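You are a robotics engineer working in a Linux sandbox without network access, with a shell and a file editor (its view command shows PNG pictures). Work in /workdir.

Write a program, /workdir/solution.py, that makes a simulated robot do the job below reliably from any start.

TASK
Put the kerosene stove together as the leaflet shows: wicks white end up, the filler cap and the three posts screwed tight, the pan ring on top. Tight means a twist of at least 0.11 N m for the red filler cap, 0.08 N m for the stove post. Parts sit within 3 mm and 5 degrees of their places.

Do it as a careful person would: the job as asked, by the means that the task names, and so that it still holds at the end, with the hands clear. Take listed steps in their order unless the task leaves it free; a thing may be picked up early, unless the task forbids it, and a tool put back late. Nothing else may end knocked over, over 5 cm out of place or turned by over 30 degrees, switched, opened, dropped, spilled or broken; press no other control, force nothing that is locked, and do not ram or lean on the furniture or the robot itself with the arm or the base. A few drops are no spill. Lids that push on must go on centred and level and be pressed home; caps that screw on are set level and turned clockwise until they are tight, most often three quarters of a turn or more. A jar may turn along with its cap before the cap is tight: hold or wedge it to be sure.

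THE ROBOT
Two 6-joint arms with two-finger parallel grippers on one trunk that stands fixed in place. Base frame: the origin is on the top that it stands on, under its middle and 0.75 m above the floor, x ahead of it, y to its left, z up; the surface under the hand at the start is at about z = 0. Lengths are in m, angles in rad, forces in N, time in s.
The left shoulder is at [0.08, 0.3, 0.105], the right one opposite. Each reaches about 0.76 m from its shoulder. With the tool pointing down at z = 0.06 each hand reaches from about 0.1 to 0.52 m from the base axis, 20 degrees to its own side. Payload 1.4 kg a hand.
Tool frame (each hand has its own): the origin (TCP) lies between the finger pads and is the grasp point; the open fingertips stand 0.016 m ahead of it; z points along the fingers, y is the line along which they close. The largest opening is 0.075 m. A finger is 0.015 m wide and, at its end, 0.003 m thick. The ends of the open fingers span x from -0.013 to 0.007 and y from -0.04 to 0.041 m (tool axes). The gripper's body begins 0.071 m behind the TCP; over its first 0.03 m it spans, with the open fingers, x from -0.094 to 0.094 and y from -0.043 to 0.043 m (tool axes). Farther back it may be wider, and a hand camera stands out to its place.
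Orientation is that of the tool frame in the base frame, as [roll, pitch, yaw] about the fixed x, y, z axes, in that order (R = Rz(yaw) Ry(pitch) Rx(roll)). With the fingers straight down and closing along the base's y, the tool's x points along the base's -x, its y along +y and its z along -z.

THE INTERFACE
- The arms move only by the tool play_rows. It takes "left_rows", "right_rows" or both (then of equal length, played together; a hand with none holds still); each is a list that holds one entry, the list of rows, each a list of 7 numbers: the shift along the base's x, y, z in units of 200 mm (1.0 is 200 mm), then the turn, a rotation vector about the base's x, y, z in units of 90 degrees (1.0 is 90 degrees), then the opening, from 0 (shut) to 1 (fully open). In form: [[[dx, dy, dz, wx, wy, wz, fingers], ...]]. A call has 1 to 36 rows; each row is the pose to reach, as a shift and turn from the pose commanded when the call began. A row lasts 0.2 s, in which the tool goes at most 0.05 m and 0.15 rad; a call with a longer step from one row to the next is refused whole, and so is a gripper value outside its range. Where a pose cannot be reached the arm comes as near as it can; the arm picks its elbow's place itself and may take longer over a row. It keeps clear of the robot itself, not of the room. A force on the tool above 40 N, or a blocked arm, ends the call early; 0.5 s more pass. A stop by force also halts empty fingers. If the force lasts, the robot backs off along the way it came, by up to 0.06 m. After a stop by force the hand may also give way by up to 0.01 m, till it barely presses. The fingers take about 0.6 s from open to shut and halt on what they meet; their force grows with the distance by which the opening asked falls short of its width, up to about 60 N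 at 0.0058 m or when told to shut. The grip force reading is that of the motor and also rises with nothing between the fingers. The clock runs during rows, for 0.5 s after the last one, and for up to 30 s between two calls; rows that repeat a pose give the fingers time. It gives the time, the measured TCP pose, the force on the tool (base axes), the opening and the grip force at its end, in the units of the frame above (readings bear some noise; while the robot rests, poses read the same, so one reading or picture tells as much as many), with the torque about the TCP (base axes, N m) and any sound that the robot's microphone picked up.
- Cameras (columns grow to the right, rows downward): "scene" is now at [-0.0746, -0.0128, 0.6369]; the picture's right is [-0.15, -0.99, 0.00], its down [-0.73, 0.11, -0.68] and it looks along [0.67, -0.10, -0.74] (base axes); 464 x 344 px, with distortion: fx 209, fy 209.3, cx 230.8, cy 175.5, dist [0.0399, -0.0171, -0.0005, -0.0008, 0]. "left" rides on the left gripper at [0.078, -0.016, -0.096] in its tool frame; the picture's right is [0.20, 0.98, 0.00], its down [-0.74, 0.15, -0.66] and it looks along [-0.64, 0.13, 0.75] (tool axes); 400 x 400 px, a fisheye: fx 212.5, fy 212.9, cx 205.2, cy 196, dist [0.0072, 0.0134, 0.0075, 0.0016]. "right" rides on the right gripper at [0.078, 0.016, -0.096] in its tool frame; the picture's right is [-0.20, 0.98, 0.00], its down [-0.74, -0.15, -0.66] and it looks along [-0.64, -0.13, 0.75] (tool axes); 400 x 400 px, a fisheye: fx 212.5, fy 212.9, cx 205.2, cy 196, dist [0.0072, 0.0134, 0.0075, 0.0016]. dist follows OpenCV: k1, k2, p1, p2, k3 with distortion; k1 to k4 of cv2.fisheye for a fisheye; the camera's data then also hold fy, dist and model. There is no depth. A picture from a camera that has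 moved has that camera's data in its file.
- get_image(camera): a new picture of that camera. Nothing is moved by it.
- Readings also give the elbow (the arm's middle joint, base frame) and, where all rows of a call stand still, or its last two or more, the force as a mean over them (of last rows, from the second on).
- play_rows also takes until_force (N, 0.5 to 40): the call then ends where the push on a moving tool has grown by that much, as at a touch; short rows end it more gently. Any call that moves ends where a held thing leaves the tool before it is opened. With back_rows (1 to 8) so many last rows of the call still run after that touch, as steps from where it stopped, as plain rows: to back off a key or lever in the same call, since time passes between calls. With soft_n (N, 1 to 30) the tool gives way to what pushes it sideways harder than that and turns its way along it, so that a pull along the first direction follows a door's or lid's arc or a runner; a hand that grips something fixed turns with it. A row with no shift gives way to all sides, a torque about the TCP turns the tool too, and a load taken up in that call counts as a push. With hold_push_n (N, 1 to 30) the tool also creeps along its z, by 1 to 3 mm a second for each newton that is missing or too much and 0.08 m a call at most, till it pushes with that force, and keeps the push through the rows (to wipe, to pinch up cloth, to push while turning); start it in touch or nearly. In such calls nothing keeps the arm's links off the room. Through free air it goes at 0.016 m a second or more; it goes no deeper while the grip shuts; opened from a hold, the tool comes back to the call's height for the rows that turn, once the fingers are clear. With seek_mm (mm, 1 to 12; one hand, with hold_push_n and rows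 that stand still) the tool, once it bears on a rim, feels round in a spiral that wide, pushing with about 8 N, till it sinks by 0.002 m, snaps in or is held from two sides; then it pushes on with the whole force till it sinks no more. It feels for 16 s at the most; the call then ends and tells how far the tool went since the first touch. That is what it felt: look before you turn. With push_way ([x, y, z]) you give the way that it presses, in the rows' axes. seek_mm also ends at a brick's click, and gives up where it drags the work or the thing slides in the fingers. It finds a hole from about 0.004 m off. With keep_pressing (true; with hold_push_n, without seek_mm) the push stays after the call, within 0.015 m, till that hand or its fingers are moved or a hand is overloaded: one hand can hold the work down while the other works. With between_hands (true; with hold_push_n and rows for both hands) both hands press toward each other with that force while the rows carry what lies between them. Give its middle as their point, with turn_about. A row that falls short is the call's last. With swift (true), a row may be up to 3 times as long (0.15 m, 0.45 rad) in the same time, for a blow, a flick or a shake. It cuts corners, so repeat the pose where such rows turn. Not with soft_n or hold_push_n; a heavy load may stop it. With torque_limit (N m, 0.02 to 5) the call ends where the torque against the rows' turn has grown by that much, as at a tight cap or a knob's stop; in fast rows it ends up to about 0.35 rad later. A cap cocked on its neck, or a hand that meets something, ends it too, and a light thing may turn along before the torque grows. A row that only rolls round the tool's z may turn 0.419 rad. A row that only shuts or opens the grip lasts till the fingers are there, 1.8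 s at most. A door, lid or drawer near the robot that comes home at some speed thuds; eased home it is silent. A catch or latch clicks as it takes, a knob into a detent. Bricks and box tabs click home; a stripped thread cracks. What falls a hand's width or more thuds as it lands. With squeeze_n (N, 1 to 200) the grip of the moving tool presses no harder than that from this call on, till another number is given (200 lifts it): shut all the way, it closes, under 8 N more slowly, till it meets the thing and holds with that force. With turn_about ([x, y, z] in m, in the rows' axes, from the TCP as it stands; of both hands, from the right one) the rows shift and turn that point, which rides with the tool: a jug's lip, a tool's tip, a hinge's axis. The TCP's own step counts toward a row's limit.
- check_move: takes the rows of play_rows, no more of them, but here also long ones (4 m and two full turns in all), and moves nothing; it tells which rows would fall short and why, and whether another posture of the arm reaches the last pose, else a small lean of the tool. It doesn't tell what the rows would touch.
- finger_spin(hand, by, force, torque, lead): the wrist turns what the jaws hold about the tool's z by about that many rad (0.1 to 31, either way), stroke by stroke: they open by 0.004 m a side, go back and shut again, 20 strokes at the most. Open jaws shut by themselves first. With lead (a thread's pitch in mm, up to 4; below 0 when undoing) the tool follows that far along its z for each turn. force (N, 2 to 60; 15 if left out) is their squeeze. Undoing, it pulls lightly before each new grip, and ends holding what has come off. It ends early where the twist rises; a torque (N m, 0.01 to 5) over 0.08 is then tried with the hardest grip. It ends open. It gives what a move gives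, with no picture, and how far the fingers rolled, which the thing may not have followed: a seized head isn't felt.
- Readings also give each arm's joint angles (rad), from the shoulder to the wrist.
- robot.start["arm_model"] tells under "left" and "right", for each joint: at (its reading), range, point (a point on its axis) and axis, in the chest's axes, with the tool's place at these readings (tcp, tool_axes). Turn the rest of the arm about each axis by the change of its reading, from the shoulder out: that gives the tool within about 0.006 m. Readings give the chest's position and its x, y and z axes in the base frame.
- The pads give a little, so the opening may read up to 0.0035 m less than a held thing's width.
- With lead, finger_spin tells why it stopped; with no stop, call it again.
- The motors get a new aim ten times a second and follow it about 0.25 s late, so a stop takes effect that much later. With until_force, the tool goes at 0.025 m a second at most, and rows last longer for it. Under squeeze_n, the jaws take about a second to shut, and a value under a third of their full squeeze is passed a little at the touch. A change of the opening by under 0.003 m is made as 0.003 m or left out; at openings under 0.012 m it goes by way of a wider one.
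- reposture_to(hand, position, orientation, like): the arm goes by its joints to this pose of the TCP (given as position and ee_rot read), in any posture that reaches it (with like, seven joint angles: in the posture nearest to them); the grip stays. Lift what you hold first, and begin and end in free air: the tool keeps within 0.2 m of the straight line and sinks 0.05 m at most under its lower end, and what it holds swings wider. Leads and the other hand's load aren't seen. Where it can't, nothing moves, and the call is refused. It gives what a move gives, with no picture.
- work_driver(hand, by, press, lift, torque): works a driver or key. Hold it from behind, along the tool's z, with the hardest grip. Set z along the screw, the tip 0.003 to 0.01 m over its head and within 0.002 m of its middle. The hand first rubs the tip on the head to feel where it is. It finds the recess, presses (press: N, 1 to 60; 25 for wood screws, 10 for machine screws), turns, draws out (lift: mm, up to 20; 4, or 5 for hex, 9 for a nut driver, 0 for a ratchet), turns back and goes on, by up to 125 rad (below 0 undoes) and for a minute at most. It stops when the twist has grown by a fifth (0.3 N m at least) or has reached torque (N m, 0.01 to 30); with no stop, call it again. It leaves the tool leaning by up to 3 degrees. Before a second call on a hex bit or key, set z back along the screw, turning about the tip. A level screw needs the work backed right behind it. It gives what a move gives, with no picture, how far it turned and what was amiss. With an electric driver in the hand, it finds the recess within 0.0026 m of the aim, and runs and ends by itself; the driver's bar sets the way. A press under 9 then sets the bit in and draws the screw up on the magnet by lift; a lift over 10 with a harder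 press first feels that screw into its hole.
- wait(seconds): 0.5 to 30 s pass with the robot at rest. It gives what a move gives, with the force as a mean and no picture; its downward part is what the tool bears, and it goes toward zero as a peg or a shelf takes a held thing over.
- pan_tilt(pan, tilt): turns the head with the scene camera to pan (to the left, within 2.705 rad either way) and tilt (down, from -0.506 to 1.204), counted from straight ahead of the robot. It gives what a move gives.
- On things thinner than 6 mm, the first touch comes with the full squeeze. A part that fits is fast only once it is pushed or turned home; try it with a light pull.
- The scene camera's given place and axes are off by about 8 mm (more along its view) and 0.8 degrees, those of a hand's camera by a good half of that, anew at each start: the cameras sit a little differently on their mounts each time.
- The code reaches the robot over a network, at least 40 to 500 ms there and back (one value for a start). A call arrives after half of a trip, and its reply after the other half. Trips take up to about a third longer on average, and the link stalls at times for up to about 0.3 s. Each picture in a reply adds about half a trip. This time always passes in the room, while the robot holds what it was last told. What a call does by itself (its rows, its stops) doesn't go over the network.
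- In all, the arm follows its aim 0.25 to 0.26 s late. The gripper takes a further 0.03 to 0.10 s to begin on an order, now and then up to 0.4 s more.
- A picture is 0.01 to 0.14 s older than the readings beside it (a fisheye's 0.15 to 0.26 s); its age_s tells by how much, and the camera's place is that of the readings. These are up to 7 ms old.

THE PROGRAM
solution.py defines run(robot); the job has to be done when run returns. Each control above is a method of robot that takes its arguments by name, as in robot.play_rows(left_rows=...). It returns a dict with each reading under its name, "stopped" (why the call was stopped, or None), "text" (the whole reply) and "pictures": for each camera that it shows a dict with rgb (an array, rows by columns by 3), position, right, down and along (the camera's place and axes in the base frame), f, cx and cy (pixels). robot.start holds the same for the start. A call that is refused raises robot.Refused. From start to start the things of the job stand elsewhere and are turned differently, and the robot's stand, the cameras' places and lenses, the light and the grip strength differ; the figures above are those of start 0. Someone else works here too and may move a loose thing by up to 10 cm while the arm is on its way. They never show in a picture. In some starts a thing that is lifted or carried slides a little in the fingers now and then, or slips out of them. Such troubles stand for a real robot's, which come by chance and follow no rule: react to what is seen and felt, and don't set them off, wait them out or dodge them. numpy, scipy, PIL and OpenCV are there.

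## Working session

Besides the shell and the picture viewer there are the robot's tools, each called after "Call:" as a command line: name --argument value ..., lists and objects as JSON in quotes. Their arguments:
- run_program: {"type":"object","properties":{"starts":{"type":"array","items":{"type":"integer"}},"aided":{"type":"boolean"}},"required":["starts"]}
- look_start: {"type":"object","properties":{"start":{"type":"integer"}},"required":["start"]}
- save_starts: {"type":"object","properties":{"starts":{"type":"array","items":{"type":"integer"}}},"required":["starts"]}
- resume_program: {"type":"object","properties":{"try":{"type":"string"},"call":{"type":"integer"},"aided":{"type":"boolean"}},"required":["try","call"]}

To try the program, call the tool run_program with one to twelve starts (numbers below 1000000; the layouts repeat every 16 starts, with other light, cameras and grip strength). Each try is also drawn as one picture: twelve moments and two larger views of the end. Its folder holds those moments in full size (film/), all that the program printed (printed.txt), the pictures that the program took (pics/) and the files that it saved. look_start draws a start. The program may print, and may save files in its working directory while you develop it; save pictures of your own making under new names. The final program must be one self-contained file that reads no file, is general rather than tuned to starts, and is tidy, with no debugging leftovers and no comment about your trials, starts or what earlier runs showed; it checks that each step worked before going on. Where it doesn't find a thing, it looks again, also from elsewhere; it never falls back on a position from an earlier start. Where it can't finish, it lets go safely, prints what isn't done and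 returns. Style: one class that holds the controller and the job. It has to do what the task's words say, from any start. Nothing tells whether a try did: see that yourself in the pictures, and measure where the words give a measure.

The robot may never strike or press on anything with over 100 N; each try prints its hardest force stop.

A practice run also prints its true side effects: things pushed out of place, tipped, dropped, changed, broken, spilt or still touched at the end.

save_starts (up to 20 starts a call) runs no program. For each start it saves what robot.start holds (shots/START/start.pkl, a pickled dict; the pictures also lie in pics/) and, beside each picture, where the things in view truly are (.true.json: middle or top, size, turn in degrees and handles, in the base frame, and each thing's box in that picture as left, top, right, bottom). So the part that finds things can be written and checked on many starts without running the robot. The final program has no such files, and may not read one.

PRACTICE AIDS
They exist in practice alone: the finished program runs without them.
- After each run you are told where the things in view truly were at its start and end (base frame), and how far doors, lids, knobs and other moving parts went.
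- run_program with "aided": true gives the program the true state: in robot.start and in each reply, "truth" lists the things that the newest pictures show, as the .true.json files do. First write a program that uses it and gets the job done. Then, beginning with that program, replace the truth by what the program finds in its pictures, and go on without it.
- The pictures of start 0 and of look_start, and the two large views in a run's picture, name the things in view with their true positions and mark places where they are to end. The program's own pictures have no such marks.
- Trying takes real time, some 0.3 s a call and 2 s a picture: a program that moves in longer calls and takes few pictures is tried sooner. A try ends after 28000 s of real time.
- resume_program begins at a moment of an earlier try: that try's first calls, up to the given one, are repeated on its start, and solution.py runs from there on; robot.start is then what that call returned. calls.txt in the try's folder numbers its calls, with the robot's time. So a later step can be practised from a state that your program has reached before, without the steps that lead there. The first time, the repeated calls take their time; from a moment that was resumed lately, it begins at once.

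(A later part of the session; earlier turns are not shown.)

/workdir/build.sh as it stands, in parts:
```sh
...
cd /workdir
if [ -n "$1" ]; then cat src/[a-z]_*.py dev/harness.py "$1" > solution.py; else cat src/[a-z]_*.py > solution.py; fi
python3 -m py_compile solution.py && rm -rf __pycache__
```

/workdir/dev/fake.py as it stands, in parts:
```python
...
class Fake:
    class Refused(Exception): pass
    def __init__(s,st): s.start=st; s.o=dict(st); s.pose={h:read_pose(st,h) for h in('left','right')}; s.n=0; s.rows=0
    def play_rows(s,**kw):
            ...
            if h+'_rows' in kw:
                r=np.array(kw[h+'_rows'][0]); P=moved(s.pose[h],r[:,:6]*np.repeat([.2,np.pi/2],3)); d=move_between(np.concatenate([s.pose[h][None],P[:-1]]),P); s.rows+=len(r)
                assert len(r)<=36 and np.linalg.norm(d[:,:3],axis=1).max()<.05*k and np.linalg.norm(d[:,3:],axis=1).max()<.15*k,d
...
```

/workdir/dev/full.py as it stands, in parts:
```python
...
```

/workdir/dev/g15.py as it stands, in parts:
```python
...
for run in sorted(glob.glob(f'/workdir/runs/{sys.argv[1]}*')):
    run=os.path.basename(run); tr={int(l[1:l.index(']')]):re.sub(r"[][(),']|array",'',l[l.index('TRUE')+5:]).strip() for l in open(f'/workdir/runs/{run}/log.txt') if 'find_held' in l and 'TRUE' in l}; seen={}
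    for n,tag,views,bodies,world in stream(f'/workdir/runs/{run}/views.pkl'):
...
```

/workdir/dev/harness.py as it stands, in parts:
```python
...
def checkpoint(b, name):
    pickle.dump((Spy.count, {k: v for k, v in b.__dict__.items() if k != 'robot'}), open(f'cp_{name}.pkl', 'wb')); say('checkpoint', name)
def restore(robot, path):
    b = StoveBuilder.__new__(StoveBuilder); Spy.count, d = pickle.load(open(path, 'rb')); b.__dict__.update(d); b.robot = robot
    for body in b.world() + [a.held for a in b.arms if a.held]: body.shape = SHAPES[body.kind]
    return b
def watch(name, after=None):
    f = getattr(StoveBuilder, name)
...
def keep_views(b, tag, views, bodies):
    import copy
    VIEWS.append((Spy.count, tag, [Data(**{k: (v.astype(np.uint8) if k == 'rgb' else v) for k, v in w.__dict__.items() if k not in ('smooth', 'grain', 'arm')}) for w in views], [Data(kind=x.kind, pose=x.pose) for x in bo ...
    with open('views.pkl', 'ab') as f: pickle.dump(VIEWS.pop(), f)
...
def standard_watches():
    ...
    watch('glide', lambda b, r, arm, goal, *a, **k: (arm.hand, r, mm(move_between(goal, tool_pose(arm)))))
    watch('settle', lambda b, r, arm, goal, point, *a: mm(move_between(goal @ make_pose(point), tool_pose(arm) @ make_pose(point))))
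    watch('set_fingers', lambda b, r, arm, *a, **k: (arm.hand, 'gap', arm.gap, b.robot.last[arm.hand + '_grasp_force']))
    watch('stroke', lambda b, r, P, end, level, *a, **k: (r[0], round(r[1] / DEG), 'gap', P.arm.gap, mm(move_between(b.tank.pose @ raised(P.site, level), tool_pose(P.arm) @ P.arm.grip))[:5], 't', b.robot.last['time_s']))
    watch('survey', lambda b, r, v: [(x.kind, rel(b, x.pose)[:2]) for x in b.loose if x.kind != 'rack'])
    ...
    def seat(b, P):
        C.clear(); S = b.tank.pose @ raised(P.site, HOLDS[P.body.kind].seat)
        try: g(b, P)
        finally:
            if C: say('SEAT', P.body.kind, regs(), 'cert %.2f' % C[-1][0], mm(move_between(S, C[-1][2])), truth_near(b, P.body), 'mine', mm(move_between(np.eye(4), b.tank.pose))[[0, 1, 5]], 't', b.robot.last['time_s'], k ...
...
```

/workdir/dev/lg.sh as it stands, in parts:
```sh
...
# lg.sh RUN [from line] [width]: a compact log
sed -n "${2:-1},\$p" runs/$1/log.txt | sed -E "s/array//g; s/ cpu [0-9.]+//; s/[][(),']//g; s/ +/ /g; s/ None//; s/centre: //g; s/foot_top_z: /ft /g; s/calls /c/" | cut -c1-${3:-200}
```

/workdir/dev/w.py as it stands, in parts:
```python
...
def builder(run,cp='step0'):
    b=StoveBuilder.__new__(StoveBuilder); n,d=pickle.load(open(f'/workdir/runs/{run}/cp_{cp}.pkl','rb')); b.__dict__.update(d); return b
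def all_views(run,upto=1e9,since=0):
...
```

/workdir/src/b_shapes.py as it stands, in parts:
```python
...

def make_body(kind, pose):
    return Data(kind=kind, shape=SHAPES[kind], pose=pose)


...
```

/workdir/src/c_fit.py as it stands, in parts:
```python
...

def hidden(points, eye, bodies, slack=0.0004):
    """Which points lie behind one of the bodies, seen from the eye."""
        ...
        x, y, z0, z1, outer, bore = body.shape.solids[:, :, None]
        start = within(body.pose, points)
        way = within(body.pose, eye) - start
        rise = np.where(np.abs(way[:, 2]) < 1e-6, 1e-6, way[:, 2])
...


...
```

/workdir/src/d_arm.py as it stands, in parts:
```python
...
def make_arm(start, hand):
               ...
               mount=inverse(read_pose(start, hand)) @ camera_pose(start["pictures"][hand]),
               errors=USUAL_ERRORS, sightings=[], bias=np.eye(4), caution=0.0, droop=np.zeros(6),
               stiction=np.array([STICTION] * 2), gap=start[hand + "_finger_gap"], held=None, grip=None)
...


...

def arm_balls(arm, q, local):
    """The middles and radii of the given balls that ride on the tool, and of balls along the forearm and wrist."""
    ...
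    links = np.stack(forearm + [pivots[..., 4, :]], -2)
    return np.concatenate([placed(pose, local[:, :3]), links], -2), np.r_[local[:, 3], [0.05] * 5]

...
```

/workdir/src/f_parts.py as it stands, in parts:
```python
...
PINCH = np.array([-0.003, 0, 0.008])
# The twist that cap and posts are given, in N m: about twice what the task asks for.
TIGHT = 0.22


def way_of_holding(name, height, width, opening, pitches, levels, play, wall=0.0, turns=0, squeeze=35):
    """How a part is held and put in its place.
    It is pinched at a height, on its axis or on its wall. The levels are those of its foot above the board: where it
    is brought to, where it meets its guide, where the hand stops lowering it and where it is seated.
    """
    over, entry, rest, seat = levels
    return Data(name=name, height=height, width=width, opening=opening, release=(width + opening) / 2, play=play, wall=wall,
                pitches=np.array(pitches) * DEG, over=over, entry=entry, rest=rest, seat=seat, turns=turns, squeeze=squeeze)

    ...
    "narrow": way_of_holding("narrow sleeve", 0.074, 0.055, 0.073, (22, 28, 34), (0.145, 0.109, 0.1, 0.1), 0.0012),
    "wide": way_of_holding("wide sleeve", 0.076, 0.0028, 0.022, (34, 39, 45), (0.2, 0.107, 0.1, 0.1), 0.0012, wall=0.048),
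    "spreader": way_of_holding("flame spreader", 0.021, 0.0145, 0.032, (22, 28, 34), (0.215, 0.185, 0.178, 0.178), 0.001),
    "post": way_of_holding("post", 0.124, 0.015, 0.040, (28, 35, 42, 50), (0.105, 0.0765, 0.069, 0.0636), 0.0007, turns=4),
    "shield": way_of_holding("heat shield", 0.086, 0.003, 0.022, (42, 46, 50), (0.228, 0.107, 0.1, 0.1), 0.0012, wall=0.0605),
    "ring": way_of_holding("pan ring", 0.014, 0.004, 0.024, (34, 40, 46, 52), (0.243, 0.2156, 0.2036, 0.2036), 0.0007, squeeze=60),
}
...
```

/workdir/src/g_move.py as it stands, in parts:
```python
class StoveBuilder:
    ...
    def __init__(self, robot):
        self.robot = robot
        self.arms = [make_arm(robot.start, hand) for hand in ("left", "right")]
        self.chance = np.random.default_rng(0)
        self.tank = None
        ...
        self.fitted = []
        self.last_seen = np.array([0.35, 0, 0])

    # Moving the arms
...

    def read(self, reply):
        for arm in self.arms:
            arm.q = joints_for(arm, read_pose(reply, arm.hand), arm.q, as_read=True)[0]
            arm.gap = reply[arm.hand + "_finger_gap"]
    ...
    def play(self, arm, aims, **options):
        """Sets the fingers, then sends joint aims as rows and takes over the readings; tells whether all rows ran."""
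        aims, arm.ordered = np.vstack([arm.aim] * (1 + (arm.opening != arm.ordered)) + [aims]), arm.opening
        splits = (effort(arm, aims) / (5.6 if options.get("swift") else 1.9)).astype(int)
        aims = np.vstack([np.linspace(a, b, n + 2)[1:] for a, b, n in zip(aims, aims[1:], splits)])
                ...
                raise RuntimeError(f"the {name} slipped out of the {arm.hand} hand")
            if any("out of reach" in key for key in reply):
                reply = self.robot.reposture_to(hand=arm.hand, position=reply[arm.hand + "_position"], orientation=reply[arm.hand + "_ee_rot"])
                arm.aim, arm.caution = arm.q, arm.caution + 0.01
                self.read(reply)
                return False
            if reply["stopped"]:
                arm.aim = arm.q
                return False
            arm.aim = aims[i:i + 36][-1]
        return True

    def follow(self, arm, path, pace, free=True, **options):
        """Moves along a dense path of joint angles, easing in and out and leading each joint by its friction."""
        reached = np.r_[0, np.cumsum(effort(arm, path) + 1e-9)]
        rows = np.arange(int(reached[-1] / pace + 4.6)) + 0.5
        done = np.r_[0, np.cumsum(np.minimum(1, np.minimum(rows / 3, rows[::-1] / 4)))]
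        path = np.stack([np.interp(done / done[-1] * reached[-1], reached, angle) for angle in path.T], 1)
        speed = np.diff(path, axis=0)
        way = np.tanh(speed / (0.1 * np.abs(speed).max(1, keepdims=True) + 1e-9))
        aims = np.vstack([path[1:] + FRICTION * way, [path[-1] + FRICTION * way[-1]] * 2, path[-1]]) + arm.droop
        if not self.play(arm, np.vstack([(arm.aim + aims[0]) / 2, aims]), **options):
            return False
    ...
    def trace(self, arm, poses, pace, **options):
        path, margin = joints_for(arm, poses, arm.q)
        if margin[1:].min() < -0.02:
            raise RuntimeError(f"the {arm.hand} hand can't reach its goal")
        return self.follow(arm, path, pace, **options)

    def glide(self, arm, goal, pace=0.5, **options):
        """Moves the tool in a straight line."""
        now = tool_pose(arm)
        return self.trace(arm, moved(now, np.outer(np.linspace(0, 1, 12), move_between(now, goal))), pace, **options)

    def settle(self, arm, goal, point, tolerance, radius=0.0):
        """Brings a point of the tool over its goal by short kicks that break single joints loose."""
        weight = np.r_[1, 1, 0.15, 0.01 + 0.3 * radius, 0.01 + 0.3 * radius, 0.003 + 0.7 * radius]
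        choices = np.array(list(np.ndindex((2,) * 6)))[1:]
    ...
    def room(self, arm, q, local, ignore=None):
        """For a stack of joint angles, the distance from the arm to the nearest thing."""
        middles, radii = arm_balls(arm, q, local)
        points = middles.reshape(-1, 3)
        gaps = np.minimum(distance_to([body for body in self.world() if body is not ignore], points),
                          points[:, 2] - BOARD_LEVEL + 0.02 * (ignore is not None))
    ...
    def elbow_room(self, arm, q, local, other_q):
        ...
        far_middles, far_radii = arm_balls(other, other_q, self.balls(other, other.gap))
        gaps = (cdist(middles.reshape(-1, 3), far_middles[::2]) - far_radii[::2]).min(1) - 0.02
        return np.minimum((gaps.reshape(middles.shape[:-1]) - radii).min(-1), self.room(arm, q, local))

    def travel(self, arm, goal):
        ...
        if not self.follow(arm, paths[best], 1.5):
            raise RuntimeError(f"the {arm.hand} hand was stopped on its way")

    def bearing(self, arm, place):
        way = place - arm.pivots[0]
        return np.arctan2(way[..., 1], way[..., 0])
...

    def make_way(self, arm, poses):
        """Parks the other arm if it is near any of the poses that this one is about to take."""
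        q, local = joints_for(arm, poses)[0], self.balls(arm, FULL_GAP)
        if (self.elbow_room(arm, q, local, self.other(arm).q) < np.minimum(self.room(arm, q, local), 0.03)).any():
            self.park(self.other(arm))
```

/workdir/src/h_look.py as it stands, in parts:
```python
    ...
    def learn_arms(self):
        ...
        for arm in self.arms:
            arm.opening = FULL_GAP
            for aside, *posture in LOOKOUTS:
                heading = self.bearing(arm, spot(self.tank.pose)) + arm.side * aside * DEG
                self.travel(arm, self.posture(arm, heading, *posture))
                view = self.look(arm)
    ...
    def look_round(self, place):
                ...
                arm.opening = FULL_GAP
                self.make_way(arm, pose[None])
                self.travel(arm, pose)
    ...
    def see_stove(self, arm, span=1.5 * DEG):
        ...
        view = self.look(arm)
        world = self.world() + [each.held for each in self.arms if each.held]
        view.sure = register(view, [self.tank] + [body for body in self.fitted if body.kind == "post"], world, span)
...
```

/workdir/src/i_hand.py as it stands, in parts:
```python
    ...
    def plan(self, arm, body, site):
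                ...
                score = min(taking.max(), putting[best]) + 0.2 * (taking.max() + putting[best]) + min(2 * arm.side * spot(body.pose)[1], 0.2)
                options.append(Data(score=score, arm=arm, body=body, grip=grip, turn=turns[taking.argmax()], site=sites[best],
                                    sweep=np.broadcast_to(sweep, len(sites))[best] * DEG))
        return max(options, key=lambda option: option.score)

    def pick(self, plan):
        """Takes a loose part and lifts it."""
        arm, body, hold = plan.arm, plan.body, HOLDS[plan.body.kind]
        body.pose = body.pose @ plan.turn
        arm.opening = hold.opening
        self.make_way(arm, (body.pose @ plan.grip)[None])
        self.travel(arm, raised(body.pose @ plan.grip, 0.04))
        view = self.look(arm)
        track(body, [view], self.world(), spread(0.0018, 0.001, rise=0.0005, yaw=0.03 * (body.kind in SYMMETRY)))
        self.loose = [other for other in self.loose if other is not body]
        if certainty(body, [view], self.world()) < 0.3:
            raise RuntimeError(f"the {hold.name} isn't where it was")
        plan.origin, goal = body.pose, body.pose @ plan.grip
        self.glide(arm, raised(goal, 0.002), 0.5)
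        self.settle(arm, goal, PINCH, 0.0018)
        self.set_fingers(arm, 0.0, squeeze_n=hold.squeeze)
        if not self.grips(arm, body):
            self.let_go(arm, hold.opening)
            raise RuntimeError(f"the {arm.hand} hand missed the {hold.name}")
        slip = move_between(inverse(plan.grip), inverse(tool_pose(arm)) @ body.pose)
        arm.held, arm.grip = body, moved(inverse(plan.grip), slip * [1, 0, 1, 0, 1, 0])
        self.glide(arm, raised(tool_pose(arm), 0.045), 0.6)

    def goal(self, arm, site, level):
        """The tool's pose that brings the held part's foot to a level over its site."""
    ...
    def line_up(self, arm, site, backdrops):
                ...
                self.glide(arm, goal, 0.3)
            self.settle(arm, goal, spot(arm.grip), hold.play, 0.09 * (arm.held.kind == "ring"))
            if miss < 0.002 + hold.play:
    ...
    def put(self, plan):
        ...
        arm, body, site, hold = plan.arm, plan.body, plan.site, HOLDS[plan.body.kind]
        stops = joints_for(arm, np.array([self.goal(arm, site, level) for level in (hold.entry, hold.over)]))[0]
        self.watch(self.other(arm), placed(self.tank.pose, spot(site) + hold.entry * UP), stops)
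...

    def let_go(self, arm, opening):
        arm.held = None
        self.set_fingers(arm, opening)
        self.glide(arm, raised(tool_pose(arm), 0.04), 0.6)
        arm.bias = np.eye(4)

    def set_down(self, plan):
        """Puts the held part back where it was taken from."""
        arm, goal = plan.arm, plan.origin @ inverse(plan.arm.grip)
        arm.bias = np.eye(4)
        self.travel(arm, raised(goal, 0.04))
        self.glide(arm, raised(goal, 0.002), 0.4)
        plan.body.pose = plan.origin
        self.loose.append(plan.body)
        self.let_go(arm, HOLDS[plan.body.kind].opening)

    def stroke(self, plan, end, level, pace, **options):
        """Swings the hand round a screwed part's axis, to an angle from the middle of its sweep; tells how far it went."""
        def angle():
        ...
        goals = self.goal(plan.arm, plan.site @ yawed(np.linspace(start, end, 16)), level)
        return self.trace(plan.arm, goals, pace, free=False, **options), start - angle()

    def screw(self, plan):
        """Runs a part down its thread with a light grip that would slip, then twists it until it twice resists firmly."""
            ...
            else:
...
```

```bash
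cd /workdir && python3 - <<'EOF'
exec(open('/workdir/dev/w.py').read())
ims=[]
for n,tag,views,bodies,world in load('012_start12'):
    if n in (41,46):
        for v in views[:2]:
            v=revive(v); ims.append(draw(v,bodies+[world[0]],bodies+world,size=560))
show(ims,2)
EOF
grep -a find_held runs/012_start12/log.txt | sed -E "s/array//g; s/ cpu [0-9.]+//; s/[][(),']//g; s/ +/ /g" | cut -c1-170
```

```text
38 find_held calls 2 reg 242/296 266/336 211/299 370/477 29 34 11 13 at -95.4 0.4 83.5 0.3 0. 0.1 pinch -1. -0.1 12.6 TRUE -96. 1. 83 tilt 0 
41 find_held calls 2 reg 209/292 370/477 31 34 16 16 at -97.5 -0.9 82.5 -0.2 0.7 0.3 pinch -1.1 -0.3 12.7 TRUE -98. -1. 82 tilt 1 
46 find_held calls 2 reg 134/227 343/446 31 33 7 12 at -96.4 4.3 66.7 0. -1.7 -3.3 pinch -1.3 -0.2 12.4 TRUE -97. 0. 66 tilt 0 
49 find_held calls 2 reg 216/290 374/477 26 34 14 16 at -96.8 -3.4 80.7 0.2 1.1 3. pinch -0.8 -0.6 12.2 TRUE -97. -4. 80 tilt 1 
53 find_held calls 2 reg 204/283 368/476 30 34 13 15 at -96.8 -0.8 80.7 1.8 0.7 0. pinch -0.9 -0.5 12.3 TRUE -97. -2. 80 tilt 1 
55 find_held calls 2 reg 203/283 364/476 30 34 12 14 at -96.7 -0.8 80.8 1.7 0.4 0. pinch -0.9 -0.5 12.3 TRUE -97. -2. 80 tilt 1 
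57 find_held calls 2 reg 197/285 372/476 30 34 12 15 at -96.5 -1.4 80.6 1.9 0.3 0.4 pinch -0.9 -0.4 12.3 TRUE -97. -2. 80 tilt 1 
63 find_held calls 2 reg 160/230 337/445 32 32 8 11 at -96.4 -0.3 66.2 0.3 0. -0.6 pinch -0.7 -0.3 11.6 TRUE -97. -1. 66 tilt 0 
```

View /workdir/tmp/a.png

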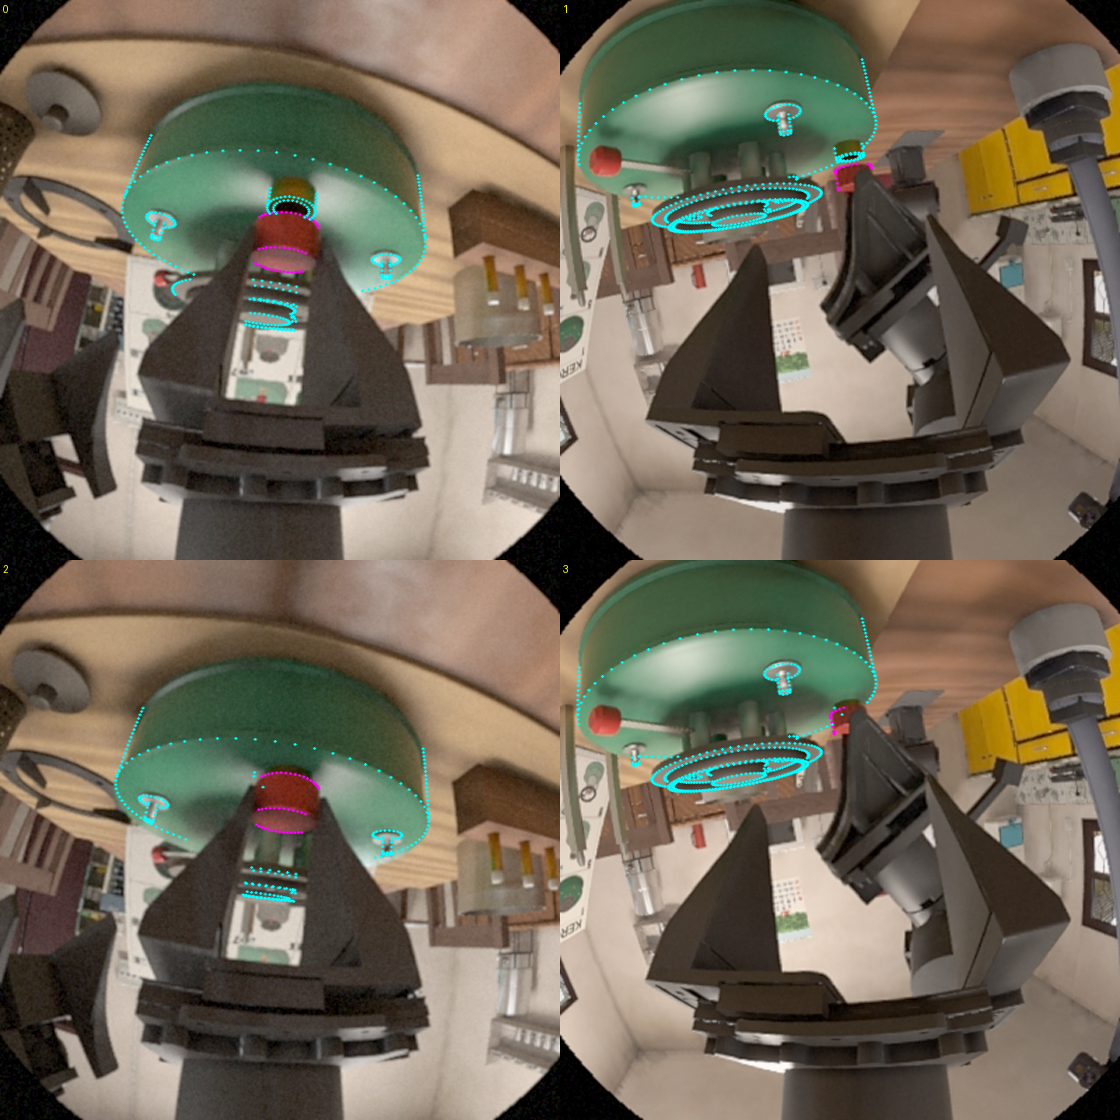

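```bash
cd /workdir && python3 - <<'EOF'
import re,glob
for f in sorted(glob.glob('runs/012*/log.txt')):
    out=[];new=False
    for l in open(f,errors='ignore'):
        if '=== PICK' in l: k=l.split()[3]; new=True
        if 'find_held' in l and new:
            new=False; s=re.sub(r"[][(),']|array",' ',l); w=s.split(); i=w.index('pinch'); t=w[w.index('tilt')+1] if 'tilt' in w else '?'
            out.append(f"{k[:3]} {w[i+1]},{w[i+2]},{w[i+3]} t{t}")
    print(f[9:16],' | '.join(out))
EOF
grep -ac . runs/012_start11/calls.txt; cat runs/012_start11/printed.txt | tail -5; sed -n 1,3p runs/012_start11/calls.txt | cut -c1-200
```

```text
start0/ 
start10 cap 0.6,-1.,12.8 t1 | wic 2.6,-1.4,49.2 t1 | wic 0.6,-1.2,45.7 t0 | wic 1.,-1.3,44.8 t0 | wic -0.,-1.5,45.6 t1 | wic 1.4,-1.4,49.8 t1 | wic 0.1,-1.4,46.6 t0 | nar -1.1,-0.2,74.7 t0 | wid 0.3,47.1,75.4 t2 | wid 3.5,49.,72.7 t3 | wid 3.7,47.3,78.2 t0 | spr -1.8,-0.1,26. t1 | pos 0.7,-1.3,115.1 t1 | pos -3.5,0.1,118.3 t1
start11 cap 0.3,-1.3,13. t2 | wic 1.3,-1.,49. t0 | wic -1.6,-0.7,48. t0 | wic 1.5,-1.3,44.5 t0 | wic -1.4,-1.,44.3 t0 | wic 1.5,-1.,48.2 t0 | wic 1.2,-1.,46.4 t1 | nar 0.7,0.7,76. t1 | wid 3.2,47.8,78.9 t1 | spr -0.6,0.6,25.4 t0 | pos 1.2,-1.,124.5 t1 | pos 1.2,-1.,123.9 t0 | pos -1.4,0.8,119.8 t0 | shi 3.7,-61.5,89.9 t1 | rin 29.1,50.8,17.5 t1
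start12 cap -1.,-0.1,12.6 t0
start15 cap 0.1,-1.,14.7 t0 | wic 1.4,-0.8,47.8 t0 | wic -1.1,-0.7,48.3 t1 | wic 0.5,-1.,46.1 t1 | wic -0.8,-0.7,44.2 t1 | wic -0.6,-0.9,48.3 t1 | wic 2.,-1.,47.6 t1 | nar -0.9,0.2,76.9 t1 | wid 2.2,47.2,80.9 t0 | spr -0.6,0.2,27.5 t0 | pos 1.1,-0.3,131.2 t0 | pos -1.8,0.1,126.1 t1 | pos -1.1,7.3,120.8 t3
start4/ cap 2.4,1.1,10.5 t1
start7/ cap -0.2,-0.9,12. t1 | wic -0.1,-1.3,45.6 t1 | wic 0.8,-0.7,47.2 t1 | wic 0.4,-0.9,45.3 t0 | wic -0.3,-1.1,49.3 t0 | wic -0.8,-1.,49.3 t1 | wic 0.6,-1.1,45.1 t0 | nar -0.7,0.5,79.4 t0 | wid 3.9,47.4,77.5 t0 | spr -4.1,0.4,26.4 t1 | pos -0.8,-1.,118.1 t1 | pos -4.1,0.7,124.1 t2
start9/ cap 1.,0.3,15.9 t1
597
the filler cap isn't where it was; trying again
The stove is assembled.
calls 597 pics 188 real 4004 cpu 99 MB 321
1 4.8 s play_rows
2 8.8 s play_rows
3 12.2 s play_rows
```

```bash
cd /workdir && cp -r src old/src_012 && python3 - <<'EOF'
def sub(path, *pairs):
    s=open(path).read()
    for a,b in pairs:
        assert s.count(a)==1,(path,a,s.count(a))
        s=s.replace(a,b)
    open(path,'w').write(s)
sub('src/b_shapes.py',('''def make_body(kind, pose):
    return Data(kind=kind, shape=SHAPES[kind], pose=pose)''','''def make_body(kind, pose, halo=0.0):
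    """A thing in its place; it hides what is behind it, and behind a halo round it."""
    return Data(kind=kind, shape=SHAPES[kind], pose=pose, halo=halo)'''))
sub('src/c_fit.py',('def hidden(points, eye, bodies, slack=0.0004):','def hidden(points, eye, bodies):'),
 ('''        start = within(body.pose, points)
''','''        start, slack = within(body.pose, points), 0.0004 - body.halo
'''))
sub('src/d_arm.py',('def arm_balls(arm, q, local):','def arm_balls(arm, q, local, thickness=0.05):'),('[0.05] * 5]','[thickness] * 5]'),
 ('bias=np.eye(4), caution=0.0,','bias=np.eye(4), caution=0.0, adrift=False,'))
sub('src/f_parts.py',('''# The twist that cap and posts are given, in N m: about twice what the task asks for.
TIGHT = 0.22''','''# The twist that cap and posts are given, in N m: well over what the task asks for.
TIGHT = 0.18'''),
('levels, play, wall=0.0, turns=0, squeeze=35):','levels, play, wall=0.0, turns=0, squeeze=35, levers=(0.01, 0.003)):'),
('''where the hand stops lowering it and where it is seated.
''','''where the hand stops lowering it and where it is seated. The levers tell
    how much a lean and a turn count against its play.
'''),
('turns=turns, squeeze=squeeze)','turns=turns, squeeze=squeeze,\n                levers=levers)'),
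('wall=0.048),','wall=0.048,\n                           levers=(0.025, 0.003)),'),
('wall=0.0605),','wall=0.0605,\n                             levers=(0.03, 0.003)),'),
('squeeze=60),','squeeze=60,\n                           levers=(0.037, 0.066)),'))
sub('src/g_move.py',
('''        self.last_seen = np.array([0.35, 0, 0])
''',''),
('''            if any("out of reach" in key for key in reply):
                reply = self.robot.reposture_to(hand=arm.hand, position=reply[arm.hand + "_position"], orientation=reply[arm.hand + "_ee_rot"])
                arm.aim, arm.caution = arm.q, arm.caution + 0.01
                self.read(reply)
                return False
            if reply["stopped"]:
                arm.aim = arm.q
                return False
            arm.aim = aims[i:i + 36][-1]
        return True
''','''            if any("out of reach" in key for key in reply):
                arm.aim, arm.adrift, arm.caution = arm.q, True, min(arm.caution + 0.008, 0.016)
                self.regain(arm)
                return False
            if reply["stopped"]:
                arm.aim, arm.adrift = arm.q, False
                return False
            arm.aim = aims[i:i + 36][-1]
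        return True

    def regain(self, arm):
        """After a row has fallen short, makes the pose as read the commanded one again, if the robot allows it here."""
        try:
            reply = self.robot.reposture_to(hand=arm.hand, position=self.reply[arm.hand + "_position"],
                                            orientation=self.reply[arm.hand + "_ee_rot"], like=self.reply[arm.hand + "_joint angles"])
        except self.robot.Refused:
            return
        arm.aim, arm.adrift = arm.q, False
        self.read(reply)
'''),
('''    def read(self, reply):
''','''    def read(self, reply):
        self.reply = reply
'''),
('''        self.robot = robot
''','''        self.robot = robot
        self.reply = robot.start
'''),
('''        if margin[1:].min() < -0.02:
            raise RuntimeError(f"the {arm.hand} hand can't reach its goal")
        return self.follow(arm, path, pace, **options)
''','''        if margin[1:].min() < -0.06:
            raise RuntimeError(f"the {arm.hand} hand can't reach its goal")
        return self.follow(arm, path, pace, **options)
'''),
('''        aims = np.vstack([path[1:] + FRICTION * way, [path[-1] + FRICTION * way[-1]] * 2, path[-1]]) + arm.droop
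''','''        aims = np.vstack([path[1:] + FRICTION * way, [path[-1] + FRICTION * way[-1]] * 2, path[-1]]) + arm.droop
'''),
('''        aims, arm.ordered = np.vstack([arm.aim] * (1 + (arm.opening != arm.ordered)) + [aims]), arm.opening
''','''        aims = np.clip(aims, arm.limits[0] + 0.005, arm.limits[1] - 0.005)
        aims, arm.ordered = np.vstack([arm.aim] * (1 + (arm.opening != arm.ordered)) + [aims]), arm.opening
'''),
('''    def settle(self, arm, goal, point, tolerance, radius=0.0):''','''    def lift(self, arm, height):
        """Raises the tool straight up, as nearly as the joints allow."""
        self.follow(arm, joints_for(arm, raised(tool_pose(arm), np.linspace(0, height, 8)), arm.q)[0], 0.6)

    def settle(self, arm, goal, point, tolerance, levers=(0.01, 0.003)):'''),
('''np.r_[1, 1, 0.15, 0.01 + 0.3 * radius, 0.01 + 0.3 * radius, 0.003 + 0.7 * radius]''','''np.r_[1, 1, 0.15, levers[0], levers]'''),
('''        middles, radii = arm_balls(arm, q, local)
        far_middles, far_radii = arm_balls(other, other_q, self.balls(other, other.gap))
''','''        middles, radii = arm_balls(arm, q, local, 0.07 + arm.caution)
        far_middles, far_radii = arm_balls(other, other_q, self.balls(other, other.gap), 0.07 + arm.caution)
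'''),
('''        gaps = (cdist(middles.reshape(-1, 3), far_middles[::2]) - far_radii[::2]).min(1) - 0.02
''','''        gaps = (cdist(middles.reshape(-1, 3), far_middles[::-2]) - far_radii[::-2]).min(1) - 0.02
'''),
('''            raise RuntimeError(f"the {arm.hand} hand was stopped on its way")
''','''            raise RuntimeError(f"the {arm.hand} hand was stopped on its way")
        if arm.adrift:
            self.regain(arm)
'''),
('''np.minimum(self.room(arm, q, local), 0.03)).any():''','''np.minimum(self.room(arm, q, local), clearance)).any():'''),
('''def make_way(self, arm, poses):''','''def make_way(self, arm, poses, clearance=0.04):'''),
)
sub('src/h_look.py',
('''            arm.opening = FULL_GAP
            self.travel(arm, poses[best[score.argmax()]])
''','''            arm.opening = FULL_GAP
            self.make_way(arm, poses[best[score.argmax()]], 0.025)
            self.travel(arm, poses[best[score.argmax()]])
'''),
('self.make_way(arm, pose[None])','self.make_way(arm, pose)'),
('[each.held for each in self.arms if each.held]','[make_body(each.held.kind, each.held.pose, 0.003) for each in self.arms if each.held]'),
('''            now = tool_pose(arm)
''','''            now = tool_pose(arm)
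'''))
sub('src/g_move.py',('''    def make_way(self, arm, poses, clearance=0.04):
        """Parks the other arm if it is near any of the poses that this one is about to take."""
        q, local = joints_for(arm, poses)[0], self.balls(arm, FULL_GAP)
        if (self.elbow_room(arm, q, local, self.other(arm).q) < np.minimum(self.room(arm, q, local), clearance)).any():''',
'''    def make_way(self, arm, pose, clearance=0.04):
        """Parks the other arm if it is near a pose that this one is about to take."""
        q, local = joints_for(arm, pose)[0], self.balls(arm, FULL_GAP)
        if self.elbow_room(arm, q, local, self.other(arm).q) < min(self.room(arm, q, local), clearance):'''))
s=open('src/i_hand.py').read()
a=s.index('    def pick(self, plan):'); b=s.index('    def goal(self')
s=s[:a]+'''    def pick(self, plan):
        """Grips a loose part."""
        arm, body, hold = plan.arm, plan.body, HOLDS[plan.body.kind]
        body.pose = body.pose @ plan.turn
        arm.opening = hold.opening
        self.make_way(arm, body.pose @ plan.grip)
        self.travel(arm, raised(body.pose @ plan.grip, 0.04))
        view = self.look(arm)
        track(body, [view], self.world(), spread(0.0018, 0.001, rise=0.0005, yaw=0.03 * (body.kind in SYMMETRY)))
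        if certainty(body, [view], self.world()) < 0.3:
            self.forget(body)
            raise RuntimeError(f"the {hold.name} isn't where it was")
        body.origin, goal = body.pose, body.pose @ plan.grip
        self.glide(arm, raised(goal, 0.002), 0.5)
        self.settle(arm, goal, PINCH, 0.0018)
        self.set_fingers(arm, 0.0, squeeze_n=hold.squeeze)
        self.forget(body)
        if not self.grips(arm, body):
            raise RuntimeError(f"the {arm.hand} hand missed the {hold.name}")
        slip = move_between(inverse(plan.grip), inverse(tool_pose(arm)) @ body.pose)
        arm.held, arm.grip = body, moved(inverse(plan.grip), slip * [1, 0, 1, 0, 1, 0])

'''+s[b:]
s=s.replace("hold.play, 0.09 * (arm.held.kind == \"ring\"))","hold.play, hold.levers)")
s=s.replace('''        stops = joints_for(arm, np.array(''','''        self.lift(arm, 0.045 * (spot(tool_pose(arm) @ arm.grip)[2] < spot(body.origin)[2] + 0.02))
        stops = joints_for(arm, np.array(''') if False else s
a=s.index('    def let_go(self'); b=s.index('    def stroke(self')
s=s[:a]+'''    def let_go(self, arm, opening):
        arm.held = None
        self.set_fingers(arm, opening)
        self.lift(arm, 0.04)
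        arm.bias = np.eye(4)

    def set_down(self, arm):
        """Puts the held part back where it was taken from."""
        body, arm.bias = arm.held, np.eye(4)
        goal = body.origin @ inverse(arm.grip)
        self.make_way(arm, goal)
        self.travel(arm, raised(goal, 0.04))
        self.glide(arm, raised(goal, 0.001), 0.4)
        body.pose = body.origin
        self.loose.append(body)
        self.let_go(arm, HOLDS[body.kind].opening)

'''+s[b:]
a=s.index('    def screw(self')
s=s[:a]+'''    def screw(self, plan):
        """Runs a part down its thread with a light grip, then twists it with a firm one until it turns no further.

        It is tight when two strokes running are stopped, or when the firm grip has slid round it after a stop.
        """
        arm, hold, half = plan.arm, HOLDS[plan.body.kind], plan.sweep / 2
        self.park(self.other(arm))
        arm.held = None
        self.loose.append(plan.body)
        length, turned, stopped = hold.turns * 2 * np.pi, 0.0, False
        while turned < length + (150 if plan.tight else 420) * DEG:
            level = np.interp(turned + half, [0, length], [hold.rest, hold.seat])
            arm.opening = 0.0
            if turned + plan.sweep < length - 10 * DEG:
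                angle = self.stroke(plan, -half, level, 2.4, swift=True, squeeze_n=15)[1]
            else:
                free, angle = self.stroke(plan, -half, level, 1.0, torque_limit=TIGHT, squeeze_n=30)
                if stopped and not free and angle < 15 * DEG:
                    return
                stopped, plan.tight = not free, plan.tight or not free
            if not self.grips(arm, plan.body):
                raise RuntimeError(f"the {hold.name} has left its thread")
            turned += max(angle, 0.1)
            arm.opening = hold.release
            self.stroke(plan, half, level, 3.2, swift=True)
        plan.tight = True
'''
s=s.replace("site=sites[best],\n","site=sites[best],\n").replace("sweep=np.broadcast_to(sweep, len(sites))[best] * DEG))","sweep=np.broadcast_to(sweep, len(sites))[best] * DEG, tight=False))")
open('src/i_hand.py','w').write(s)
EOF
cat > src/j_job.py <<'EOF'

    # The job

    def forget(self, body):
        self.loose = [other for other in self.loose if other is not body]

    def lacks(self, kind):
        bodies = self.world() + [arm.held for arm in self.arms if arm.held]
        return sum(body.kind == kind for body in bodies) < sum(step[0] == kind for step in STEPS)

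    def check_seat(self, plan):
        """Looks for a part at its site. It counts as fitted if it sits right, and as loose if it is there otherwise."""
        body, hold = plan.body, HOLDS[plan.body.kind]
        self.forget(body)
        seat = body.pose = self.tank.pose @ raised(plan.site, hold.seat)
        views = [self.see_stove(arm) for arm in self.arms]
        track(body, views, self.world(), spread(0.0012, 0.012, rise=0.003, yaw=0.2 * (body.kind == "post")))
        miss = move_between(seat, body.pose)
        if certainty(body, views, self.world()) < 0.25:
            print(f"the {hold.name} isn't at its site")
            return False
        if miss[2] > 0.003 or np.hypot(*miss[:2]) > 0.004 or np.hypot(*miss[3:5]) > 4 * DEG or (hold.turns and not plan.tight):
            print(f"the {hold.name} isn't home")
            self.loose.append(body)
            return False
        body.pose = seat @ yawed(miss[5])
        self.fitted.append(body)
        self.follow_stove(views)
        return True

    def choose(self, kind, site, last_seen):
        """The best plan for the next part of a kind; one that is at the site already comes first."""
        if self.lacks(kind):
            self.look_for(kind, last_seen)
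        bodies = [body for body in self.loose if body.kind == kind]
        if not bodies:
            raise RuntimeError(f"no {HOLDS[kind].name} is to be found")
        there = [body for body in bodies if np.hypot(*(within(self.tank.pose, spot(body.pose)) - spot(site))[:2]) < 0.015]
        plan = max((self.plan(arm, body, site) for arm in self.arms for body in there or bodies), key=lambda plan: plan.score)
        plan.on_thread = bool(there and HOLDS[kind].turns)
        if plan.on_thread:
            plan.body.pose, plan.turn = self.tank.pose @ raised(plan.site, within(self.tank.pose, spot(plan.body.pose))[2]), np.eye(4)
        return plan

    def back_off(self, plan):
        """Gets clear after a mishap and makes sure of where the stove is."""
        arm = plan.arm
        if not arm.held:
            self.set_fingers(arm, max(arm.opening, HOLDS[plan.body.kind].release))
        if spot(tool_pose(arm))[2] < 0.24:
            self.lift(arm, 0.04)
        arm.bias = np.eye(4)
        self.find_stove()

    def mount(self, kind, site):
        """Fetches a part of a kind and fits it at its site, with a few tries."""
        hold, plan, last_seen = HOLDS[kind], None, spot(self.tank.pose)
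        for attempt in range(7):
            try:
                if plan:
                    last_seen = spot(tool_pose(plan.arm))
                    self.back_off(plan)
                    if attempt in (2, 4) and plan.arm.held:
                        self.set_down(plan.arm)
                    if self.lacks(kind) and self.check_seat(plan):
                        return
                if not (plan and plan.arm.held):
                    plan = self.choose(kind, site, last_seen)
                    self.pick(plan)
                    if not plan.on_thread:
                        self.lift(plan.arm, 0.045)
                if not plan.on_thread:
                    self.put(plan)
                if hold.turns:
                    self.screw(plan)
                self.let_go(plan.arm, hold.release)
                if self.check_seat(plan):
                    return
            except RuntimeError as trouble:
                print(trouble)
        raise RuntimeError(f"the {hold.name} can't be fitted")

    def withdraw(self, arm):
        """Leaves a hand empty and clear of the stove."""
        for _ in range(3):
            try:
                if arm.held:
                    self.set_down(arm)
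                elif arm.opening == 0:
                    self.let_go(arm, arm.gap + 0.012)
                return self.park(arm)
            except (RuntimeError, self.robot.Refused) as trouble:
                print(trouble)
                self.lift(arm, 0.02)

    def build(self):
        """Does the leaflet's steps in their order, and says which are left if one of them fails."""
        try:
            self.survey(self.learn_arms())
            for kind, place in STEPS:
                self.mount(kind, make_pose(place * [1, 1, 0]))
        except (RuntimeError, self.robot.Refused) as trouble:
            print(f"Stopped: {trouble}. Not fitted:", ", ".join(HOLDS[kind].name for kind, _ in STEPS[len(self.fitted):]))
        else:
            print("The stove is assembled.")
        for arm in self.arms if self.tank else ():
            self.withdraw(arm)


def run(robot):
    StoveBuilder(robot).build()
EOF
grep -n "plan.origin\|last_seen\|\.halo" src/*.py | cut -c1-150; sed -n 1,200p src/g_move.py | grep -n "far_middles"
```

```text
src/c_fit.py:40:        start, slack = within(body.pose, points), 0.0004 - body.halo
src/j_job.py:31:    def choose(self, kind, site, last_seen):
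src/j_job.py:34:            self.look_for(kind, last_seen)
src/j_job.py:57:        hold, plan, last_seen = HOLDS[kind], None, spot(self.tank.pose)
src/j_job.py:61:                    last_seen = spot(tool_pose(plan.arm))
src/j_job.py:68:                    plan = self.choose(kind, site, last_seen)
146:        far_middles, far_radii = arm_balls(other, other_q, self.balls(other, other.gap), 0.07 + arm.caution)
147:        gaps = (cdist(middles.reshape(-1, 3), far_middles[::-2]) - far_radii[::-2]).min(1) - 0.02
```

```bash
cd /workdir && cat > dev/sub.py <<'EOF'
def sub(path, *pairs):
    s=open(path).read()
    for a,b in pairs:
        assert s.count(a)==1,(path,a,s.count(a))
        s=s.replace(a,b)
    open(path,'w').write(s)
EOF
python3 - <<'EOF'
exec(open('dev/sub.py').read())
sub('src/g_move.py',('self.balls(other, other.gap), 0.07','self.balls(other, other.gap)[::2], 0.07'),('far_middles[::-2]) - far_radii[::-2])','far_middles) - far_radii)'),('< -0.06:','< -0.03:'))
s=open('src/i_hand.py').read()
a=s.index('        length, turned, stopped =')
s=s[:a]+'''        length, turned, stops = hold.turns * 2 * np.pi, 0.0, []
        while turned < length + (150 if any(stops) else 420) * DEG:
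            level = np.interp(turned + half, [0, length], [hold.rest, hold.seat])
            arm.opening = 0.0
            if turned + plan.sweep < length - 10 * DEG:
                angle = self.stroke(plan, -half, level, 2.4, swift=True, squeeze_n=15)
            else:
                angle = self.stroke(plan, -half, level, 1.2, torque_limit=TIGHT, squeeze_n=30)
            stops.append("torque" in str(self.reply["stopped"]))
            if stops[-2:] == [True, True] and angle < 15 * DEG:
                break
            if not self.grips(arm, plan.body):
                raise RuntimeError(f"the {hold.name} has left its thread")
            turned += max(angle, 0.1)
            arm.opening = hold.release
            self.stroke(plan, half, level, 3.2, swift=True)
        plan.screwed = True
'''
open('src/i_hand.py','w').write(s)
sub('src/i_hand.py',('tight=False','screwed=False'),
('''        return self.trace(plan.arm, goals, pace, free=False, **options), start - angle()''','''        self.trace(plan.arm, goals, pace, free=False, **options)
        return start - angle()'''),
('''    def goal(self, arm, site, level):''','''    def lift_clear(self, arm):
        """Raises the held part off the board, out of the rack or off the stove."""
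        foot = within(self.tank.pose, spot(tool_pose(arm) @ arm.grip))
        level = HOLDS[arm.held.kind].over if np.hypot(*foot[:2]) < 0.12 else spot(arm.held.origin)[2] - BOARD_LEVEL + 0.045
        self.lift(arm, max(level - foot[2], 0.005))

    def goal(self, arm, site, level):'''))
sub('src/j_job.py',('not plan.tight','not plan.screwed'),('< 0.25:','< 0.3:'),
('''        if not arm.held:
            self.set_fingers(arm, max(arm.opening, HOLDS[plan.body.kind].release))
        if spot(tool_pose(arm))[2] < 0.24:
            self.lift(arm, 0.04)
''','''        if arm.held:
            self.lift_clear(arm)
        elif arm.opening == 0 or spot(tool_pose(arm))[2] < 0.2:
            self.let_go(arm, max(arm.opening, HOLDS[plan.body.kind].release))
'''),
('self.lift(plan.arm, 0.045)','self.lift_clear(plan.arm)'),
('''                    if self.lacks(kind) and self.check_seat(plan):''','''                    if self.lacks(kind) and self.near(last_seen, site, 0.09) and self.check_seat(plan):'''),
('np.hypot(*(within(self.tank.pose, spot(body.pose)) - spot(site))[:2]) < 0.015]','self.near(spot(body.pose), site, 0.015)]'),
('''    def check_seat(''','''    def near(self, place, site, distance):
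        return np.hypot(*within(self.tank.pose @ site, place)[:2]) < distance

    def check_seat('''),
('''        for _ in range(3):
            try:
                if arm.held:''','''        for attempt in range(3):
            try:
                if attempt:
                    self.lift(arm, 0.02)
                if arm.held:'''),
('''                print(trouble)
                self.lift(arm, 0.02)
''','''                print(trouble)
'''))
sub('dev/harness.py',("(r[0], round(r[1] / DEG), 'gap'","(not b.reply['stopped'], round(r / DEG), 'F' * ('torque_limit' in k), 'gap'"),
("try: g(b, P)\n","try: return g(b, P)\n"),
("[Data(kind=x.kind, pose=x.pose) for x in bodies]","[Data(kind=x.kind, pose=x.pose) for x in bodies]"),
("    watch('settle'","    watch('lift', lambda b, r, arm, h: (arm.hand, round(h, 3), 'z', spot(tool_pose(arm))[2].round(3)))\n    watch('settle'"),
("{k: v for k, v in b.__dict__.items() if k != 'robot'}","{k: v for k, v in b.__dict__.items() if k not in ('robot', 'reply')}"),
("b.robot = robot\n","b.robot = robot; b.reply = robot.start\n"))
sub('dev/w.py',("b.__dict__.update(d); return b","b.__dict__.update(d)\n    for x in b.world(): x.halo=0; x.shape=SHAPES[x.kind]\n    for a in b.arms: a.adrift=False\n    return b"))
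EOF
./build.sh dev/full.py && (time python3 dev/t_fake.py 0 | tail -5) 2>&1 | grep -v '^$' | head -8; grep -a "PICK\|PRINT" tmp/f/start0/log.txt | cut -c1-110; grep -ac travel tmp/f/start0/log.txt
```

```text
The stove is assembled.
calls 507 pics 151 real 25 cpu 26 MB 261
rows 4769
real	0m26.037s
user	0m25.845s
sys	0m0.659s
[26] === PICK cap right score -1.43 pitch 32 az 29 0 sweep 60 [ 45. 185.   0.] t 0.0
[90] === PICK wick left score 1.84 pitch 30 az 9 -60 sweep 0 [-60. 380.  27.] t 0.0
[110] === PICK wick left score 1.77 pitch 30 az -21 -20 sweep 0 [-60. 296.  27.] t 0.0
[130] === PICK wick left score 1.62 pitch 30 az -31 -90 sweep 0 [-60. 254.  27.] t 0.0
[150] === PICK wick left score 1.59 pitch 30 az -31 -80 sweep 0 [-60. 212.  27.] t 0.0
[170] === PICK wick left score 1.67 pitch 30 az -41 -20 sweep 0 [-60. 170.  27.] t 0.0
[190] === PICK wick left score 1.84 pitch 25 az -1 -60 sweep 0 [-60. 338.  27.] t 0.0
[210] === PICK narrow right score 2.00 pitch 28 az -21 40 sweep 0 [ -65. -245.   -0.] t 0.0
[230] === PICK wide right score 1.61 pitch 45 az -21 50 sweep 0 [ -50. -355.   -0.] t 0.0
[250] === PICK spreader right score 1.74 pitch 34 az -1 40 sweep 0 [ -90. -165.   -0.] t 0.0
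[273] === PICK post right score 1.01 pitch 35 az 59 30 sweep 60 [167. -80.   0.] t 0.0
[348] === PICK post left score 1.62 pitch 50 az -61 -50 sweep 120 [167.  80.   0.] t 0.0
[398] === PICK post right score 0.91 pitch 42 az 59 40 sweep 120 [167.  -0.   0.] t 0.0
[447] === PICK shield left score 0.02 pitch 50 az -21 -60 sweep 0 [ 65. 320.   0.] t 0.0
[467] === PICK ring right score 1.79 pitch 40 az -61 60 sweep 0 [ 120. -275.   -0.] t 0.0
[505] PRINT The stove is assembled.
[507] PRINT calls 507 pics 151 real 25 cpu 26 MB 261
[507] PRINT rows 4769
65
```

```bash
cd /workdir && cat >> dev/t_fake.py <<'EOF'
def segd(a,b,c,d):
    s=np.linspace(0,1,9)[:,None]; return cdist(a+s*(b-a),c+s*(d-c)).min()
def parts(arm,q):
    pose,piv,_=chain(arm,q); cam=placed(pose,np.array([[-0.045,0,-0.064],[-0.045,0,-0.17],[0,0,0.],[0,0,-.07]]))
    return dict(fore=(piv[2],piv[3]),wr=(piv[3],piv[4]),hand=(cam[1],cam[0]),fing=(cam[3],cam[2]))
A={h:make_arm(F.start,h) for h in F.pose}; best={}
for i,(c,h,P) in enumerate(F.trail):
    A[h].q=joints_for(A[h],P,A[h].q,as_read=True)[0]
    X,Y=[parts(a,a.q) for a in A.values()]
    for k in X:
        for j in Y:
            d=round(1000*segd(*X[k],*Y[j])); key='-'.join(sorted((k,j)))
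            if d<best.get(key,(999,))[0]: best[key]=(d,c)
print(best)
EOF
sed -i 's/s.n=0; s.rows=0/s.n=0; s.rows=0; s.trail=[]/; s/s.rows+=len(r)$/s.rows+=len(r); s.trail+=[(Spy.count+1,h,p) for p in P[::-2][::-1]]/' dev/fake.py; (python3 dev/t_fake.py 0 | tail -1; python3 dev/t_fake.py 11 | tail -1) & (python3 dev/t_fake.py 12 | tail -1; python3 dev/t_fake.py 7 | tail -1); wait; grep -ah PRINT tmp/f/start{0,7,11,12}/log.txt | cut -c1-100
```

```text
{'fore-fore': (233, 124), 'fore-wr': (191, 124), 'fore-hand': (168, 166), 'fing-fore': (171, 356), 'wr-wr': (166, 124), 'hand-wr': (123, 39), 'fing-wr': (144, 491), 'hand-hand': (93, 288), 'fing-hand': (87, 145), 'fing-fing': (69, 288)}
{'fore-fore': (238, 138), 'fore-wr': (182, 183), 'fore-hand': (168, 498), 'fing-fore': (174, 404), 'wr-wr': (177, 223), 'hand-wr': (132, 223), 'fing-wr': (157, 29), 'hand-hand': (92, 286), 'fing-hand': (91, 223), 'fing-fing': (68, 286)}
{'fore-fore': (223, 162), 'fore-wr': (179, 163), 'fore-hand': (170, 143), 'fing-fore': (160, 407), 'wr-wr': (172, 122), 'hand-wr': (133, 183), 'fing-wr': (143, 503), 'hand-hand': (93, 287), 'fing-hand': (85, 282), 'fing-fing': (69, 287)}
{'fore-fore': (224, 166), 'fore-wr': (181, 125), 'fore-hand': (164, 146), 'fing-fore': (157, 435), 'wr-wr': (172, 125), 'hand-wr': (129, 187), 'fing-wr': (151, 279), 'hand-hand': (99, 367), 'fing-hand': (88, 146), 'fing-fing': (69, 367)}
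[505] PRINT The stove is assembled.
[507] PRINT calls 507 pics 151 real 26 cpu 26 MB 262
[507] PRINT rows 4769
[507] PRINT {'fore-fore': (238, 138), 'fore-wr': (182, 183), 'fore-hand': (168, 498), 'fing-fore': (
[505] PRINT The stove is assembled.
[507] PRINT calls 507 pics 151 real 25 cpu 25 MB 261
[507] PRINT rows 4802
[507] PRINT {'fore-fore': (223, 162), 'fore-wr': (179, 163), 'fore-hand': (170, 143), 'fing-fore': (
[534] PRINT The stove is assembled.
[536] PRINT calls 536 pics 151 real 25 cpu 25 MB 264
[536] PRINT rows 5061
[536] PRINT {'fore-fore': (224, 166), 'fore-wr': (181, 125), 'fore-hand': (164, 146), 'fing-fore': (
[498] PRINT The stove is assembled.
[500] PRINT calls 500 pics 149 real 26 cpu 26 MB 272
[500] PRINT rows 4771
[500] PRINT {'fore-fore': (233, 124), 'fore-wr': (191, 124), 'fore-hand': (168, 166), 'fing-fore': (
```

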